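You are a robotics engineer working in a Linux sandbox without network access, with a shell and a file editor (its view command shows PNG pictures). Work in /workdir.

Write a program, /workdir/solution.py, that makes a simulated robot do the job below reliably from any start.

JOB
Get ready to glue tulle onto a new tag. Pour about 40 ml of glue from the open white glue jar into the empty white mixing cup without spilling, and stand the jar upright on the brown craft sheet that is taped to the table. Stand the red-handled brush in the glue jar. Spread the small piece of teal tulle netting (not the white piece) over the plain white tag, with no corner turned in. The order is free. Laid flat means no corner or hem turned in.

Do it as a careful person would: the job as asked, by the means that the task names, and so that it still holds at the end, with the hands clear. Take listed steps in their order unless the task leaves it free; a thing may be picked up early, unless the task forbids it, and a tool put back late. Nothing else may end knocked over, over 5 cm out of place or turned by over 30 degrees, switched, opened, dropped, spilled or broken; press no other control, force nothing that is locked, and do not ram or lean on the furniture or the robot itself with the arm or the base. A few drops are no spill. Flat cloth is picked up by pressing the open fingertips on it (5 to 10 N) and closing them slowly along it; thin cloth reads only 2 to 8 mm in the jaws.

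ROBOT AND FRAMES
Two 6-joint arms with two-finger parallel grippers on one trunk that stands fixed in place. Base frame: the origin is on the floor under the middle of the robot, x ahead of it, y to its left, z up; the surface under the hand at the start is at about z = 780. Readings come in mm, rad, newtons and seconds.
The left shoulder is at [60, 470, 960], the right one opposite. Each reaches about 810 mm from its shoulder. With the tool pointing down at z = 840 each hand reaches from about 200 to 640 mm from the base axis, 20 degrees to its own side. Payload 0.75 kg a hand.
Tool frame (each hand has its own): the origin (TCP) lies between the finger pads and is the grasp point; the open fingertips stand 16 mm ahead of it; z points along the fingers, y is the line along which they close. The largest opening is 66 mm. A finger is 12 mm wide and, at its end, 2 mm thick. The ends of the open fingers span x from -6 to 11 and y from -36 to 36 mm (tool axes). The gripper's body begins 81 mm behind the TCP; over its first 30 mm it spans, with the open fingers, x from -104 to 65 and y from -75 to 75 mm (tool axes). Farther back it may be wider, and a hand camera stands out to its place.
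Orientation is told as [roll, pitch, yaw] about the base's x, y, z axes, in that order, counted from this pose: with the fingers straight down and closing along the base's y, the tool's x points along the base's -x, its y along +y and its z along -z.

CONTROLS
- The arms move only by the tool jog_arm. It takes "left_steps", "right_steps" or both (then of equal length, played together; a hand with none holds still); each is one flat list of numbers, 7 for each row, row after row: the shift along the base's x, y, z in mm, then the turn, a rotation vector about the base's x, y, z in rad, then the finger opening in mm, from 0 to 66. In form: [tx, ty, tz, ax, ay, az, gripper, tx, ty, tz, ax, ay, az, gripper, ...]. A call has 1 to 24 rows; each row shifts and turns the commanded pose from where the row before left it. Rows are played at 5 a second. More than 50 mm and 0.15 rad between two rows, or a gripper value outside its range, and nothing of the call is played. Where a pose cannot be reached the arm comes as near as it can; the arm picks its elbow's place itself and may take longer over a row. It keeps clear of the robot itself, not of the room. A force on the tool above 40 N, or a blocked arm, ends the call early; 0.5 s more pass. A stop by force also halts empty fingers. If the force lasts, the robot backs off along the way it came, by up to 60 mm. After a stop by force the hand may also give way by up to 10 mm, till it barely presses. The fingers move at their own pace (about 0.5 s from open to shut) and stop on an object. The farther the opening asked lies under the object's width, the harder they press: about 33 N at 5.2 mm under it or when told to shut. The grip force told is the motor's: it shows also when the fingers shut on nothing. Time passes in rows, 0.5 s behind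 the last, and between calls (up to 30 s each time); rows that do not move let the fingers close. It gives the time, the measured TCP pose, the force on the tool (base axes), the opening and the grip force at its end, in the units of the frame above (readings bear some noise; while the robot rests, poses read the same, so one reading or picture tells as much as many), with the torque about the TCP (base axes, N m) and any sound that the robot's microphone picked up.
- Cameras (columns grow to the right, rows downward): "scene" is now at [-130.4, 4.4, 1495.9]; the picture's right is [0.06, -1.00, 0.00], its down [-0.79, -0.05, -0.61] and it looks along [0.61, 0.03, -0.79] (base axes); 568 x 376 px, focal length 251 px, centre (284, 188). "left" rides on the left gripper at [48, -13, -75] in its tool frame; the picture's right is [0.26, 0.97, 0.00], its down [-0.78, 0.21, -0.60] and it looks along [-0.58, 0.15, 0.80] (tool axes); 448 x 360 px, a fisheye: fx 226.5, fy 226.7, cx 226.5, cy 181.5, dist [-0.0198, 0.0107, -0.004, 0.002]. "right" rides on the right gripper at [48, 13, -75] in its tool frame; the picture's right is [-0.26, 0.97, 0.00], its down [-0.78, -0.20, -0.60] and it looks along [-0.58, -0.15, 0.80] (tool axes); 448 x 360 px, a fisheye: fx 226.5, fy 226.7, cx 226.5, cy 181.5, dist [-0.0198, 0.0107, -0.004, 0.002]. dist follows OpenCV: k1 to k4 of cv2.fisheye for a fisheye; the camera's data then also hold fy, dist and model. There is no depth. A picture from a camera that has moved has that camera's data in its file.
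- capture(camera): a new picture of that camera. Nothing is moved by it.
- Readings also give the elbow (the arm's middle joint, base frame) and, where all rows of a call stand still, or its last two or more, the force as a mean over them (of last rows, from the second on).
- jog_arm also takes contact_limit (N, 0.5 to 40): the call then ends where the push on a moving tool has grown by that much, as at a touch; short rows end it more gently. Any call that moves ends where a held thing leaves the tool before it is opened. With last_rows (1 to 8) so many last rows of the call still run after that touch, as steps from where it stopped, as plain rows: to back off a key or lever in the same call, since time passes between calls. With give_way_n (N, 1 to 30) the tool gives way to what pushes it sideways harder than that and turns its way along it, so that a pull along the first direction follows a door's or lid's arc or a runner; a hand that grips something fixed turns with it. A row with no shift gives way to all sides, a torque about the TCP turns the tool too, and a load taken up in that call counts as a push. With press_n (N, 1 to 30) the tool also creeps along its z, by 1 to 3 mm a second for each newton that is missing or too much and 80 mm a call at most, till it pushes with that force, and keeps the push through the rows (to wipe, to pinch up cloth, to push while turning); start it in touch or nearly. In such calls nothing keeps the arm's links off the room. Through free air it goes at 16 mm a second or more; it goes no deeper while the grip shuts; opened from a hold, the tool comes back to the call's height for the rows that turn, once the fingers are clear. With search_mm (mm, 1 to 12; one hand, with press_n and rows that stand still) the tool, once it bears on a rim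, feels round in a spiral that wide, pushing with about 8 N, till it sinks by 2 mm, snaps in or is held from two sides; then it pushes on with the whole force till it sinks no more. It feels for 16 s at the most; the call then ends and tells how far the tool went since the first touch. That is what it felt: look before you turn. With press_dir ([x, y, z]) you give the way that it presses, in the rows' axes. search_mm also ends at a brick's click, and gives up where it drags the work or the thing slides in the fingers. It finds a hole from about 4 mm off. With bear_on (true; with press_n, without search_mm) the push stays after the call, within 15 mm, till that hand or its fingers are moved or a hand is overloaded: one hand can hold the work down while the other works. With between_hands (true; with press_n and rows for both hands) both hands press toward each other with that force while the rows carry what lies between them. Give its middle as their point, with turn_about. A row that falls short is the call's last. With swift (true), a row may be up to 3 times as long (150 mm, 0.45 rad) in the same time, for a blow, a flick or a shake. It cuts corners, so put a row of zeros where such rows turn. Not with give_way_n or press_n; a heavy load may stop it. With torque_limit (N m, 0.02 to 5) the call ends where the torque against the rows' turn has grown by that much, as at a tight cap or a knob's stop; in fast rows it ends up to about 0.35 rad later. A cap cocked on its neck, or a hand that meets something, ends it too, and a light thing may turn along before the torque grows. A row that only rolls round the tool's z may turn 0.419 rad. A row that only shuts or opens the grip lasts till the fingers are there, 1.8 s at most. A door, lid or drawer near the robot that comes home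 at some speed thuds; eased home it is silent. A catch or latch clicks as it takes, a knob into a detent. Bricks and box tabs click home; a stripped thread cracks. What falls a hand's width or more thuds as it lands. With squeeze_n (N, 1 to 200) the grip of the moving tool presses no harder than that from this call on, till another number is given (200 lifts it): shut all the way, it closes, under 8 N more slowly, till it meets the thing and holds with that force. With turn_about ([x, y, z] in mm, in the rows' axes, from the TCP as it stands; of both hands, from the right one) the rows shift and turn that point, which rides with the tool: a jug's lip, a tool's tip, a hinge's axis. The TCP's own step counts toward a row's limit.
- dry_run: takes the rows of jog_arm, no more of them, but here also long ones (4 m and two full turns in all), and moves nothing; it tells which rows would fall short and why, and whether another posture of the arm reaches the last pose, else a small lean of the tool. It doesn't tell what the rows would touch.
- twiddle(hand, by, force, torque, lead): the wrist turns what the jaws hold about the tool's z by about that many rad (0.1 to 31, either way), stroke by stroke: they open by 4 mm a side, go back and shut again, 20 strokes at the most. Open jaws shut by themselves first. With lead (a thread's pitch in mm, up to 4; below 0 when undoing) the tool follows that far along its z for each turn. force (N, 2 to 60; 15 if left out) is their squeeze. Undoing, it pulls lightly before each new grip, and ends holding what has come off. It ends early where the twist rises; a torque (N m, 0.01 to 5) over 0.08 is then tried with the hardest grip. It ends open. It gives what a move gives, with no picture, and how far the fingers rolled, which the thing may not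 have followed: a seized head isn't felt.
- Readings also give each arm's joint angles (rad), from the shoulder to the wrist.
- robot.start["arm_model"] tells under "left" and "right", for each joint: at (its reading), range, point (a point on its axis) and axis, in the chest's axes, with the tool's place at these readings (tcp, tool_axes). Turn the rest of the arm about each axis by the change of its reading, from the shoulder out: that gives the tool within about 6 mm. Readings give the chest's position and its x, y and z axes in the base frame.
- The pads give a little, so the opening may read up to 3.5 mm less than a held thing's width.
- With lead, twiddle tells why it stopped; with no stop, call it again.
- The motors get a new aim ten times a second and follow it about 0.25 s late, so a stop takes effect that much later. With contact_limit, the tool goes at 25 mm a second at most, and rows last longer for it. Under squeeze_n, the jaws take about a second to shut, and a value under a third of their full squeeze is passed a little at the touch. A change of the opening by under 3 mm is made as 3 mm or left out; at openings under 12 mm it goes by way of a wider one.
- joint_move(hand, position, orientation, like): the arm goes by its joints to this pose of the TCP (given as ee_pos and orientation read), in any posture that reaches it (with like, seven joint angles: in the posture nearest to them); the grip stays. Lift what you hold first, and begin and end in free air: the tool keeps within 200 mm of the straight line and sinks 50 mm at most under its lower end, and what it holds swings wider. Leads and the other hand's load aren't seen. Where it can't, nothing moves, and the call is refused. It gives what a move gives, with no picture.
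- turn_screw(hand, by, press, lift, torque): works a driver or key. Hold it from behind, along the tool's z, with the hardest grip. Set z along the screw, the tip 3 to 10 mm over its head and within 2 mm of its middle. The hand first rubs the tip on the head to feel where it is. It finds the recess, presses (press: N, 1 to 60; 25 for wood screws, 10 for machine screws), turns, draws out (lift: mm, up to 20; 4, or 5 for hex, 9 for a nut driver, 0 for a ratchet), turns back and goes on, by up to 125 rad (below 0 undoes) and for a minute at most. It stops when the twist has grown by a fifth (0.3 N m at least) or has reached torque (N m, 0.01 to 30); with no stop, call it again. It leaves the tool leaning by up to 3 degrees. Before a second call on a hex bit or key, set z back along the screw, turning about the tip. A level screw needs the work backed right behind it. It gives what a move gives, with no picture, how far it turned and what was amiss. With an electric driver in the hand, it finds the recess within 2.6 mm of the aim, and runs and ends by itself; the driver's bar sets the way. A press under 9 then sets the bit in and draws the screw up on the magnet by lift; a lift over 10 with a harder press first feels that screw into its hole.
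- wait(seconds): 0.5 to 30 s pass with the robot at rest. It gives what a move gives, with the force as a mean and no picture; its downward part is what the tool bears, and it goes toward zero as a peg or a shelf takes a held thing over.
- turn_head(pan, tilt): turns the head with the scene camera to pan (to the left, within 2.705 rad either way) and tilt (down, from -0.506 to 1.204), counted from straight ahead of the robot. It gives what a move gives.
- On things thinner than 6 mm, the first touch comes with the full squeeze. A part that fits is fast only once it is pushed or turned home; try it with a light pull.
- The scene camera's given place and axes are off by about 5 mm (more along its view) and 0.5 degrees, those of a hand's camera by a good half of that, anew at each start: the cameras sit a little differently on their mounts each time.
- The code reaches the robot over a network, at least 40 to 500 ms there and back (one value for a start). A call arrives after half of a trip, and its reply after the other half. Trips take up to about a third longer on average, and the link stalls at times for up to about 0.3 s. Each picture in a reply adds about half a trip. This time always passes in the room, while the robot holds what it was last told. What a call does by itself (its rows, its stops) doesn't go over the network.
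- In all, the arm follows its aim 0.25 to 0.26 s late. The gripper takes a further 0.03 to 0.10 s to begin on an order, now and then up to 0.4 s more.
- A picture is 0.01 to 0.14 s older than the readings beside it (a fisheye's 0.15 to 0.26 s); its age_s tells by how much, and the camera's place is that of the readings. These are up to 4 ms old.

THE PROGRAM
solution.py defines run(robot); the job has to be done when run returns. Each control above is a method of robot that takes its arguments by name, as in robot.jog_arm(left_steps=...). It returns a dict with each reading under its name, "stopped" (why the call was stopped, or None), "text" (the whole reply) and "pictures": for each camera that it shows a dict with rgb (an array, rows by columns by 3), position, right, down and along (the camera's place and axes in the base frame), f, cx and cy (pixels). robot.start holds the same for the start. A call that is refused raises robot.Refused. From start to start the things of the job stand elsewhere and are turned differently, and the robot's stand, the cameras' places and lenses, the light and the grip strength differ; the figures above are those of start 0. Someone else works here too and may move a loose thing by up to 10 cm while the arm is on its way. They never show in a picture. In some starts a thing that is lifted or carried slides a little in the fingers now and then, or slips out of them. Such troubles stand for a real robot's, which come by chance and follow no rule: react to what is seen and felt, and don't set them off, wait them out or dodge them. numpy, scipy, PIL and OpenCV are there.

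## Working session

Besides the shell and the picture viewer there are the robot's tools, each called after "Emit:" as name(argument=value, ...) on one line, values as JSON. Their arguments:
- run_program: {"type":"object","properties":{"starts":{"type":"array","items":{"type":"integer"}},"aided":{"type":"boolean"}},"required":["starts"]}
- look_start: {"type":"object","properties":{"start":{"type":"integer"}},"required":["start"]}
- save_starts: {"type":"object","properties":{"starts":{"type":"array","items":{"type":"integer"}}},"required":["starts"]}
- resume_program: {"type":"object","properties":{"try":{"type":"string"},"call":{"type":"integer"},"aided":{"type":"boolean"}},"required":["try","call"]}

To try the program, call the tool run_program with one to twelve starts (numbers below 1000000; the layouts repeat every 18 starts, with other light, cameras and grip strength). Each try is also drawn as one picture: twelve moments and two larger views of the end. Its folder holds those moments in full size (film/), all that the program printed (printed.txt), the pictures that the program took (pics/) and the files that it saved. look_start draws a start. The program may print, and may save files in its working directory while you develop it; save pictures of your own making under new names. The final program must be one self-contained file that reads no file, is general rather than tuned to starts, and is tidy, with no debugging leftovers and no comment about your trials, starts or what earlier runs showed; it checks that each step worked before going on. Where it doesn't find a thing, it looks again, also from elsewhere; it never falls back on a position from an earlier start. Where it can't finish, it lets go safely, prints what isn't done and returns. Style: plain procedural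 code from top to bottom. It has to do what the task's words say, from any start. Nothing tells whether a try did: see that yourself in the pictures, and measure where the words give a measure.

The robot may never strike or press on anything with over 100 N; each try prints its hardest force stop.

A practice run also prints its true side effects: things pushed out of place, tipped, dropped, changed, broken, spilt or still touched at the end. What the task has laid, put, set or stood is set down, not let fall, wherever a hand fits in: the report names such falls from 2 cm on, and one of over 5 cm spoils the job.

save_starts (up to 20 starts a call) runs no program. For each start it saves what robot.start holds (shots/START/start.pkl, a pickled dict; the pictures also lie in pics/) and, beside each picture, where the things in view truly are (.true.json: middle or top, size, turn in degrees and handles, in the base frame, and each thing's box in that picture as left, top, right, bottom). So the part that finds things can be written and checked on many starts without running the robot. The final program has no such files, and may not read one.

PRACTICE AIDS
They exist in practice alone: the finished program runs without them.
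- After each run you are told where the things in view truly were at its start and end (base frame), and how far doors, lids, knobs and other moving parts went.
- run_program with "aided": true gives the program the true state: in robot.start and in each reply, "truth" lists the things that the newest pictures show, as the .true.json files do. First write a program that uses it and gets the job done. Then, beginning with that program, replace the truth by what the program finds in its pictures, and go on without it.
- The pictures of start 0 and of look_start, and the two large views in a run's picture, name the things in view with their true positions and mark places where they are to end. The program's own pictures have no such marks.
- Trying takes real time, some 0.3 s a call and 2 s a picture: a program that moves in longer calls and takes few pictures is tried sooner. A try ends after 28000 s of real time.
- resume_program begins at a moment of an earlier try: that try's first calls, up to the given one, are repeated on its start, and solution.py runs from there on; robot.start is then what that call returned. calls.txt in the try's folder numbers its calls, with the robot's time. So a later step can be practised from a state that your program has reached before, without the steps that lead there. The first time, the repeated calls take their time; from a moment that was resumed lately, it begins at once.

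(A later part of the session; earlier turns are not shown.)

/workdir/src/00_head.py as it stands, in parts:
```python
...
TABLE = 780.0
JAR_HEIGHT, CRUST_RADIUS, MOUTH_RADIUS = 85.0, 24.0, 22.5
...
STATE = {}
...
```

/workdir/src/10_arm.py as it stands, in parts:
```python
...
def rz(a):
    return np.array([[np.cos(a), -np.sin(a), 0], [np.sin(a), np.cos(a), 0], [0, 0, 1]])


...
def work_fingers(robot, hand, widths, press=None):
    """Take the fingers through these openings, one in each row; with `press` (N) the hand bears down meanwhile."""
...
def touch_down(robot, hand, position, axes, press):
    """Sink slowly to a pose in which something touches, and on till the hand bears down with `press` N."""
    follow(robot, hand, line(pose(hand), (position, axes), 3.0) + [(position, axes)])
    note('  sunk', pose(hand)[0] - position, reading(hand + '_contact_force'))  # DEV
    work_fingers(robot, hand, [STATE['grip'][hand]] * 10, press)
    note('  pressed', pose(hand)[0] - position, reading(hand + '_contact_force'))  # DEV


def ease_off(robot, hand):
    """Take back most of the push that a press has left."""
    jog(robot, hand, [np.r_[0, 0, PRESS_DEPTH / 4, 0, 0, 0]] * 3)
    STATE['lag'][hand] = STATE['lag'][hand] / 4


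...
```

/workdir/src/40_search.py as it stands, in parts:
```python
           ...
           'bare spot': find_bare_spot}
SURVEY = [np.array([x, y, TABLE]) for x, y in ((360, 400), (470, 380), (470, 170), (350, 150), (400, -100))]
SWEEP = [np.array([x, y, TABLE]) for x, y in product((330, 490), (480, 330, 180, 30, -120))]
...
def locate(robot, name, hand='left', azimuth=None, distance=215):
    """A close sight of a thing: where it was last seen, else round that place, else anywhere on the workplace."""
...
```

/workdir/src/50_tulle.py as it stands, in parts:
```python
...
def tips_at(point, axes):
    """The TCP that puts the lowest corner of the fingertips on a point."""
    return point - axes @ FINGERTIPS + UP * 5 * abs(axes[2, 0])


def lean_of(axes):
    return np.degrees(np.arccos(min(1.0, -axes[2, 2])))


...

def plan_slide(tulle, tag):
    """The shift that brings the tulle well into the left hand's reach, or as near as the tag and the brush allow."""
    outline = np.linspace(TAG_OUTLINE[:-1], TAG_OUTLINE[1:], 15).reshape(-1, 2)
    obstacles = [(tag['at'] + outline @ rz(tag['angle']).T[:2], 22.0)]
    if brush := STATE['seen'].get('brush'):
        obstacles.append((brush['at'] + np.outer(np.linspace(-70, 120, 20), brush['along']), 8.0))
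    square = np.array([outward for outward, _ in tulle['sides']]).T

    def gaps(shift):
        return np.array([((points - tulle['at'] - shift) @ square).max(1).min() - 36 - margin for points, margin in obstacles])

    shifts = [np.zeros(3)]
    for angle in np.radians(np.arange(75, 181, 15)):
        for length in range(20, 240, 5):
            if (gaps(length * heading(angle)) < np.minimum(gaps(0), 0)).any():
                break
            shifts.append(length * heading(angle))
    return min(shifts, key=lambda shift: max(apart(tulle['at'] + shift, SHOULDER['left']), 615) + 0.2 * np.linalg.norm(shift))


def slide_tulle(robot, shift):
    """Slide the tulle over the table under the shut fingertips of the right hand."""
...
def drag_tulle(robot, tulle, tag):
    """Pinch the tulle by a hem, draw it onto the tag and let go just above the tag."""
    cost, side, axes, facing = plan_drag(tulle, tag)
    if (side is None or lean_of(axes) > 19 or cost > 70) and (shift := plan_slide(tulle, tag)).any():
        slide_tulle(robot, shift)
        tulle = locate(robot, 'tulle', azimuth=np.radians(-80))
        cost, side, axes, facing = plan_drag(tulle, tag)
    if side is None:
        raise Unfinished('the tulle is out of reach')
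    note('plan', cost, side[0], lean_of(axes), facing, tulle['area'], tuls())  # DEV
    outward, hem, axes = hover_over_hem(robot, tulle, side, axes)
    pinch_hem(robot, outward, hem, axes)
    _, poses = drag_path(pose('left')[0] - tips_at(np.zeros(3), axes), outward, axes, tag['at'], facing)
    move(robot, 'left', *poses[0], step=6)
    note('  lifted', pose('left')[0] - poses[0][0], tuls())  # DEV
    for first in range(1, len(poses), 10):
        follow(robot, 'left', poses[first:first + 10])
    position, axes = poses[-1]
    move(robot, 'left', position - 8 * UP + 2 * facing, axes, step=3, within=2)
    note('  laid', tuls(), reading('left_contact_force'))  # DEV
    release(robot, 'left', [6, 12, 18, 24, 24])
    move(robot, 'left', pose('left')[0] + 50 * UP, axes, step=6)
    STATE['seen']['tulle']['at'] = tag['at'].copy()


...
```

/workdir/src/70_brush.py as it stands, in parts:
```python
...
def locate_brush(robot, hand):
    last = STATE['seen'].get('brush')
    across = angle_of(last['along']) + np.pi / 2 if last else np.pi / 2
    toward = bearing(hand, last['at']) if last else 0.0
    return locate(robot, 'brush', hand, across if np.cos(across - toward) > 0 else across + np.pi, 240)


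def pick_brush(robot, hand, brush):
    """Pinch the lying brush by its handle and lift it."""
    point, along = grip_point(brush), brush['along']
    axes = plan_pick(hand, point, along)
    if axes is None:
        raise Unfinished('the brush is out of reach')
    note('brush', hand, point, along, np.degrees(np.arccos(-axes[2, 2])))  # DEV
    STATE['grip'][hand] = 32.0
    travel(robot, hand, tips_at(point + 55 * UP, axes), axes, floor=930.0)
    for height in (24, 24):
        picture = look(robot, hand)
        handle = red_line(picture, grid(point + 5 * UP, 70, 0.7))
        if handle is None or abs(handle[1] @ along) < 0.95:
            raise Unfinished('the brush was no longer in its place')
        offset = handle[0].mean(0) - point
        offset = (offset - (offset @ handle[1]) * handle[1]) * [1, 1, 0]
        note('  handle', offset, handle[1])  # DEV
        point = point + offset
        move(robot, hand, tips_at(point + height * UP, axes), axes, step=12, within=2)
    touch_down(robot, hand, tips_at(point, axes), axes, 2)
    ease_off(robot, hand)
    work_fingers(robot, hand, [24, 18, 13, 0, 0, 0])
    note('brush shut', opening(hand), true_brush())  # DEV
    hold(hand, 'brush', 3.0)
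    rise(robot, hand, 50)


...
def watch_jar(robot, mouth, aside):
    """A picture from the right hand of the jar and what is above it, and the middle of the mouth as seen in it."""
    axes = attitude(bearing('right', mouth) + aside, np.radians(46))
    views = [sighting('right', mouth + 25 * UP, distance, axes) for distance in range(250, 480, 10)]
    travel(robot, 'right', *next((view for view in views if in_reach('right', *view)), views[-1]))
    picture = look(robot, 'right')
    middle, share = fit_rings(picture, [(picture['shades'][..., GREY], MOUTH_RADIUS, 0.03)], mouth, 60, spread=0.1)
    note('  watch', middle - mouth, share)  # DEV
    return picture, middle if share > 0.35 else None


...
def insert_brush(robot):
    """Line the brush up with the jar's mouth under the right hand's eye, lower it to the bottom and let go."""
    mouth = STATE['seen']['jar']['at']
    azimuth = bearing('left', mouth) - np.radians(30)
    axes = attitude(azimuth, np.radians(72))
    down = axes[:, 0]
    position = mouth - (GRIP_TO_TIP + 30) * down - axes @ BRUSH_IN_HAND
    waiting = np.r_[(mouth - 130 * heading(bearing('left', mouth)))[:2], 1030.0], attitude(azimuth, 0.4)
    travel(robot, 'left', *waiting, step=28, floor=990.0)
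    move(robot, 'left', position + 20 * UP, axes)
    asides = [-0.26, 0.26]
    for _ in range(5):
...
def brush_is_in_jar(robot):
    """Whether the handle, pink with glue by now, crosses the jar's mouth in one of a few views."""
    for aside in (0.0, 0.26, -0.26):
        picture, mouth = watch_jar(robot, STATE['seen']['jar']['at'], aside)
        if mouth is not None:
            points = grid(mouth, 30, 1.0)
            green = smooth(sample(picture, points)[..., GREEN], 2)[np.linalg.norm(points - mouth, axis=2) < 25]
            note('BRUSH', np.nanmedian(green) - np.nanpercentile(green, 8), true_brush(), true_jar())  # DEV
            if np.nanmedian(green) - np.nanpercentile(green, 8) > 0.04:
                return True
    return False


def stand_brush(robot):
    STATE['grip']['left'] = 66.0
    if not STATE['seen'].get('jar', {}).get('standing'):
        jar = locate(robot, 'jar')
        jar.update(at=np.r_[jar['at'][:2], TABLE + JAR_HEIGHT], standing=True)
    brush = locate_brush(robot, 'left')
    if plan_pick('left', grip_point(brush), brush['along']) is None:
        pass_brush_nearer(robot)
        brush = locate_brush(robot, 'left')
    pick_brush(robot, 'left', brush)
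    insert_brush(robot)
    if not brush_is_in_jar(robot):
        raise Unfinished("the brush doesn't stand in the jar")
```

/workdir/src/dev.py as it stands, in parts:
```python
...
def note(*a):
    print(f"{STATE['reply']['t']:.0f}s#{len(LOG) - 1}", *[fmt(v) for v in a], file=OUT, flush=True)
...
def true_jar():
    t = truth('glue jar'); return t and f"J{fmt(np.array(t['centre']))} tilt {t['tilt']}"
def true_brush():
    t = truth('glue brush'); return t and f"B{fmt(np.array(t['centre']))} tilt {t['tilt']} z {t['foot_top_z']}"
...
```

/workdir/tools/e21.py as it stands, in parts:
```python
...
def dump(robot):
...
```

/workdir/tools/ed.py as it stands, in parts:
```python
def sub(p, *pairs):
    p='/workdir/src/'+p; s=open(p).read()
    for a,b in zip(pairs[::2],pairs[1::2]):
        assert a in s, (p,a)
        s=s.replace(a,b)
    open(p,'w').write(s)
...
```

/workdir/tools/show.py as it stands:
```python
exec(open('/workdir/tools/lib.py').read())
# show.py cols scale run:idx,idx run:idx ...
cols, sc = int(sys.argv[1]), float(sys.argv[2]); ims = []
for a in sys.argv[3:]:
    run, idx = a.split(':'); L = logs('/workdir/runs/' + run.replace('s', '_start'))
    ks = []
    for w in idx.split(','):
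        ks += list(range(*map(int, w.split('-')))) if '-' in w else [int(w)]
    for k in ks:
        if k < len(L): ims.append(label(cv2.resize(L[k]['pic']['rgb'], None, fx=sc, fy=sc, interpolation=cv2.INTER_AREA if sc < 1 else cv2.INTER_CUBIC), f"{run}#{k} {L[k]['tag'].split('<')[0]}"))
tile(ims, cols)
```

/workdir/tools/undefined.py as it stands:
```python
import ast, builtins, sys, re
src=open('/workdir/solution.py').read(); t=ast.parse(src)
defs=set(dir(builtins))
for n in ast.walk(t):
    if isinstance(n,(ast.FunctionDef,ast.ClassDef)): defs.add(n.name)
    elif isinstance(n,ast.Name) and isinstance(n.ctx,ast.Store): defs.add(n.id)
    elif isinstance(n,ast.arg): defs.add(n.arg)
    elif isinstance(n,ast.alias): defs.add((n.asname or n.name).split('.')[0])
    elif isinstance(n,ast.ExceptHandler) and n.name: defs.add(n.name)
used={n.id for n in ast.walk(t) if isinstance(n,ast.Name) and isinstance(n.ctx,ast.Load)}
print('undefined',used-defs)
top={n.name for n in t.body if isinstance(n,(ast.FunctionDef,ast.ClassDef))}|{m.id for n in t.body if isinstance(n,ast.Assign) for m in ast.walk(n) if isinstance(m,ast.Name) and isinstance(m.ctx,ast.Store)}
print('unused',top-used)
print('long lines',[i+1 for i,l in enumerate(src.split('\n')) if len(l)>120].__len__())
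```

View /workdir/view/a.png

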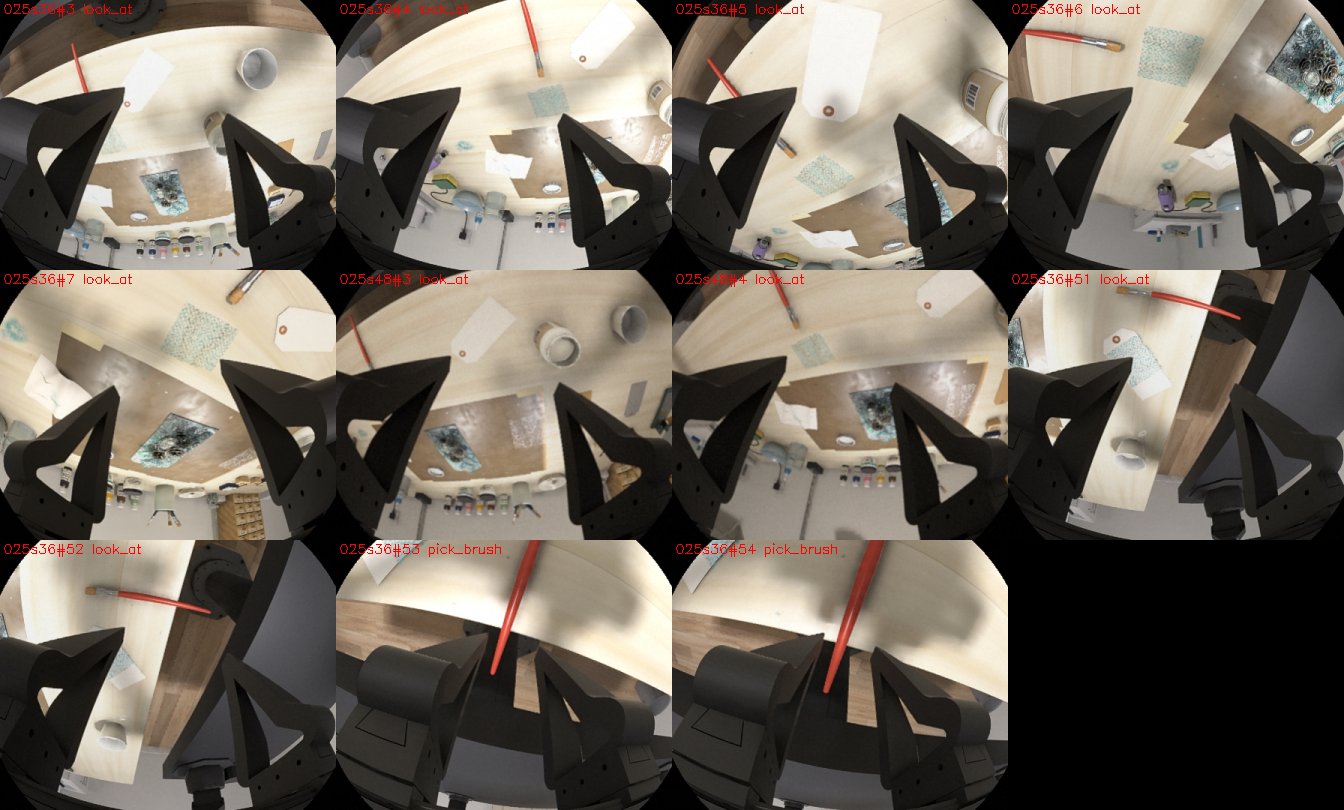

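```bash
cd /workdir; sed -n '/^281s/,/^33[0-9]s/p' runs/025_start36/dev.txt | cut -c1-260; grep -E " (2[89][0-9]|30[0-9])\.[0-9] s" runs/025_start36/calls.txt | tr '\n' ';'; python3 - <<'E'
import pickle
L=pickle.load(open('/workdir/runs/025_start36/log.pkl','rb'))
print([ (t['name'], t.get('top'), t.get('size')) for t in L[3]['truth'] if 'table' in t['name'] or 'desk' in t['name']])
print([t for t in L[54]['truth'] if t['name']=='glue brush'])
for k in (53,54,55): print(L[k]['reply']['left_ee_pos'], L[k]['reply']['left_orientation'], L[k]['reply']['left_gripper_width'])
E
python3 tools/show.py 3 1.0 025s36:55-58
```

```text
281s#54   handle [0.00 1.10 0.00] [-1.00 0.00 -0.00]
288s#54   sunk [1.67 -3.4 11.2] [1.40 -5.2 5.4]
290s#54   pressed [1.87 -3.9 2.40] [-0.10 0.50 8.3]
294s#54 brush shut 6.7 B[322.0 -3.0 785.0] tilt 91 z [777.0, 793.0]
318s#55   watch [4.8 29.1 0.00] 0.72
321s#56   watch [-1.37 26.9 -5.9] 0.71
321s#56   sights (([0.73 -0.58 -0.36], -4.0, 107.7, [-0.23 0.28 -0.93]), ([0.33 -0.86 -0.39], -5.0, 114.6, [-0.22 0.33 -0.92])) B[675.0 182.0 1010.0] tilt 20 z [921.0, 1099.0] J[647.0 234.0 823.0] tilt 0
321s#56 ALIGN [-0.00 2.11 -4.7] 61.1 miss[-7.4 -37.8]
324s#57   watch [-1.45 27.1 -6.0] 0.72
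327s#58   watch [3.1 29.9 0.00] 0.70
327s#58   sights (([0.34 -0.85 -0.40], 3.9, 112.8, [-0.23 0.34 -0.91]), ([0.71 -0.59 -0.38], 7.0, 109.8, [-0.25 0.30 -0.92])) B[671.0 187.0 1012.0] tilt 22 z [924.0, 1100.0] J[647.0 234.0 823.0] tilt 0
327s#58 ALIGN [0.00 6.8 5.7] 61.3 miss[-19.6 -34.7]
330s#59   watch [1.89 18.2 5.8] 0.70
171 280.5 s jog_arm;172 281.4 s jog_arm;173 281.6 s capture;174 282.7 s jog_arm;175 283.6 s jog_arm;176 284.4 s jog_arm;177 285.3 s jog_arm;178 287.8 s jog_arm;179 290.5 s jog_arm;180 291.8 s jog_arm;181 294.1 s jog_arm;182 296.2 s jog_arm;183 301.7 s jog_arm;184 305.2 s jog_arm;185 308.1 s jog_arm;186 309.0 s jog_arm;187 309.9 s jog_arm;[]
[{'name': 'glue brush', 'centre': [322.0, -3.0, 785.0], 'size': [11.0, 10.0, 185.0], 'yaw': -90.0, 'tilt': 91, 'foot_top_z': [776.0, 793.0]}]
[283.1, -23.0, 847.7] [-0.035, 0.012, -3.114] 31.9
[284.2, -19.6, 819.2] [0.0, -0.005, -3.112] 31.9
[669.9, 184.5, 1040.0] [0.054, -1.269, -0.988] 6.7
```

View /workdir/view/a.png

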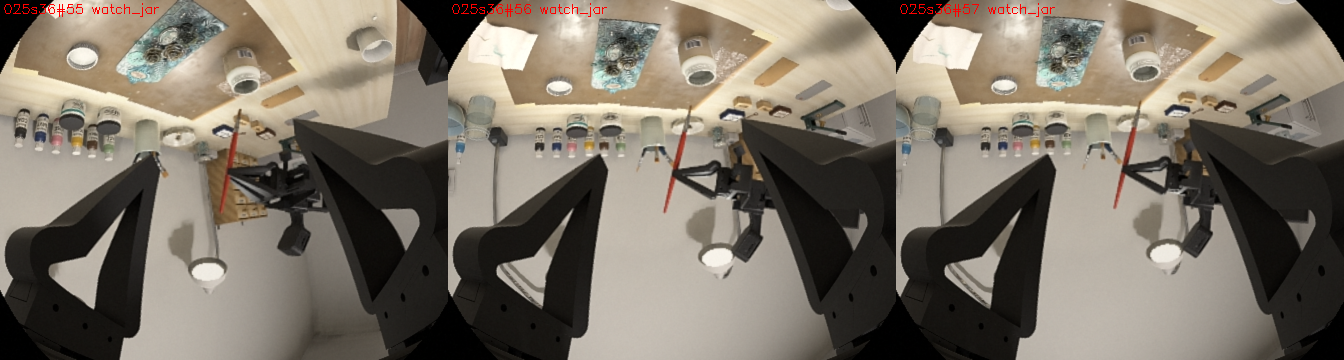

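```bash
cd /workdir; cat > /tmp/ed3.py <<'E'
exec(open('/workdir/tools/ed.py').read())
sub('40_search.py', "(350, 150), (400, -100))]", "(350, 150), (410, -100), (300, -100))]")
sub('50_tulle.py', """    if (side is None or lean_of(axes) > 19 or cost > 70) and (shift := plan_slide(tulle, tag)).any():
        slide_tulle(robot, shift)
""", """    awkward = side is None or lean_of(axes) > 19 or cost > 70
    if awkward and (shift := plan_slide(tulle, tag, STATE['seen'].get('brush') or locate_brush(robot, 'left'))).any():
        slide_tulle(robot, shift)
""", "def plan_slide(tulle, tag):", "def plan_slide(tulle, tag, brush):",
"""    obstacles = [(tag['at'] + outline @ rz(tag['angle']).T[:2], 22.0)]
    if brush := STATE['seen'].get('brush'):
        obstacles.append((brush['at'] + np.outer(np.linspace(-70, 120, 20), brush['along']), 8.0))
""", """    obstacles = [(tag['at'] + outline @ rz(tag['angle']).T[:2], 22.0),
                 (brush['at'] + np.outer(np.linspace(-70, 120, 20), brush['along']), 10.0)]
""")
sub('70_brush.py', """    touch_down(robot, hand, tips_at(point, axes), axes, 2)
    ease_off(robot, hand)
    work_fingers(robot, hand, [24, 18, 13, 0, 0, 0])
""", """    STATE['grip'][hand] = 24.0
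    touch_down(robot, hand, tips_at(point, axes), axes, 2)
    work_fingers(robot, hand, [18] * 3 + [13] * 4 + [0] * 3, 3)
""", "mouth, 60, spread=0.1)", "mouth, 110, spread=0.1)", "middle if share > 0.35 else None", "middle if share > 0.45 else None",
"""[np.linalg.norm(points - mouth, axis=2) < 25]
            note('BRUSH', np.nanmedian(green) - np.nanpercentile(green, 8), true_brush(), true_jar())  # DEV
            if np.nanmedian(green) - np.nanpercentile(green, 8) > 0.04:""", """[np.linalg.norm(points - mouth, axis=2) < 22]
            note('BRUSH', 100 * float(np.nanmedian(green) - np.nanpercentile(green, 3)), true_brush(), true_jar())  # DEV
            if np.nanmedian(green) - np.nanpercentile(green, 3) > 0.033:""",
"""    mouth = STATE['seen']['jar']['at']
    azimuth""", """    mouth = np.r_[STATE['seen']['jar']['at'][:2], TABLE + JAR_HEIGHT + 5]
    azimuth""",
"""        jar = locate(robot, 'jar')
        jar.update(at=np.r_[jar['at'][:2], TABLE + JAR_HEIGHT], standing=True)
""", """        locate(robot, 'jar')['standing'] = True
""")
E
python3 /tmp/ed3.py; grep -h -B1 " JAR " runs/025_start*/dev.txt | cut -c1-120 | grep -v "^--"; sed -n '/^def dump/,/DUMPED/p' tools/e21.py > tools/dump.py; cat tools/dump.py > tools/e22.py; cat >> tools/e22.py <<'E'

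def SKIP(step): return step is spread_tulle
job_run = plain_run
def plain_run(robot):
    job_run(robot)
    dump(robot)
E
./build.sh tools/e22.py; python3 tools/undefined.py
```

```text
219s#39   crust [645.3 218.2 874.8] [6.3 -0.05 5.0] 0.76 0.39
219s#39 JAR J[647.0 234.0 823.0] tilt 0
177s#38   crust [575.0 187.1 861.9] [-0.41 1.21 0.49] 0.73 0.37
177s#38 JAR J[581.0 191.0 823.0] tilt 0
208s#40   crust [620.2 173.2 874.1] [-0.47 -5.3 2.47] 0.70 0.36
208s#40 JAR J[618.0 170.0 823.0] tilt 0
209s#40   crust [577.6 74.6 866.3] [-0.14 0.84 1.37] 0.68 0.39
209s#40 JAR J[577.0 73.0 823.0] tilt 0
279s#52   crust [671.1 172.9 865.9] [14.3 3.1 -3.5] 0.76 0.40
279s#52 JAR J[674.0 171.0 823.0] tilt 0
182s#38   crust [645.4 226.0 869.8] [1.20 1.09 1.19] 0.74 0.38
182s#38 JAR J[645.0 227.0 823.0] tilt 0
171s#37   crust [593.2 177.5 867.0] [0.24 1.66 3.2] 0.80 0.37
171s#37 JAR J[591.0 170.0 823.0] tilt 0
281s#47   crust [575.2 71.7 864.3] [-0.58 -0.10 -0.49] 0.75 0.39
281s#47 JAR J[576.0 72.0 823.0] tilt 0
253s#44   crust [580.7 70.3 862.4] [2.22 -0.59 -3.5] 0.80 0.37
253s#44 JAR J[581.0 68.0 823.0] tilt 0
212s#38   crust [628.6 190.5 858.9] [0.88 1.26 2.38] 0.72 0.35
212s#38 JAR J[636.0 194.0 823.0] tilt 0
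undefined set()
unused set()
long lines 29
```

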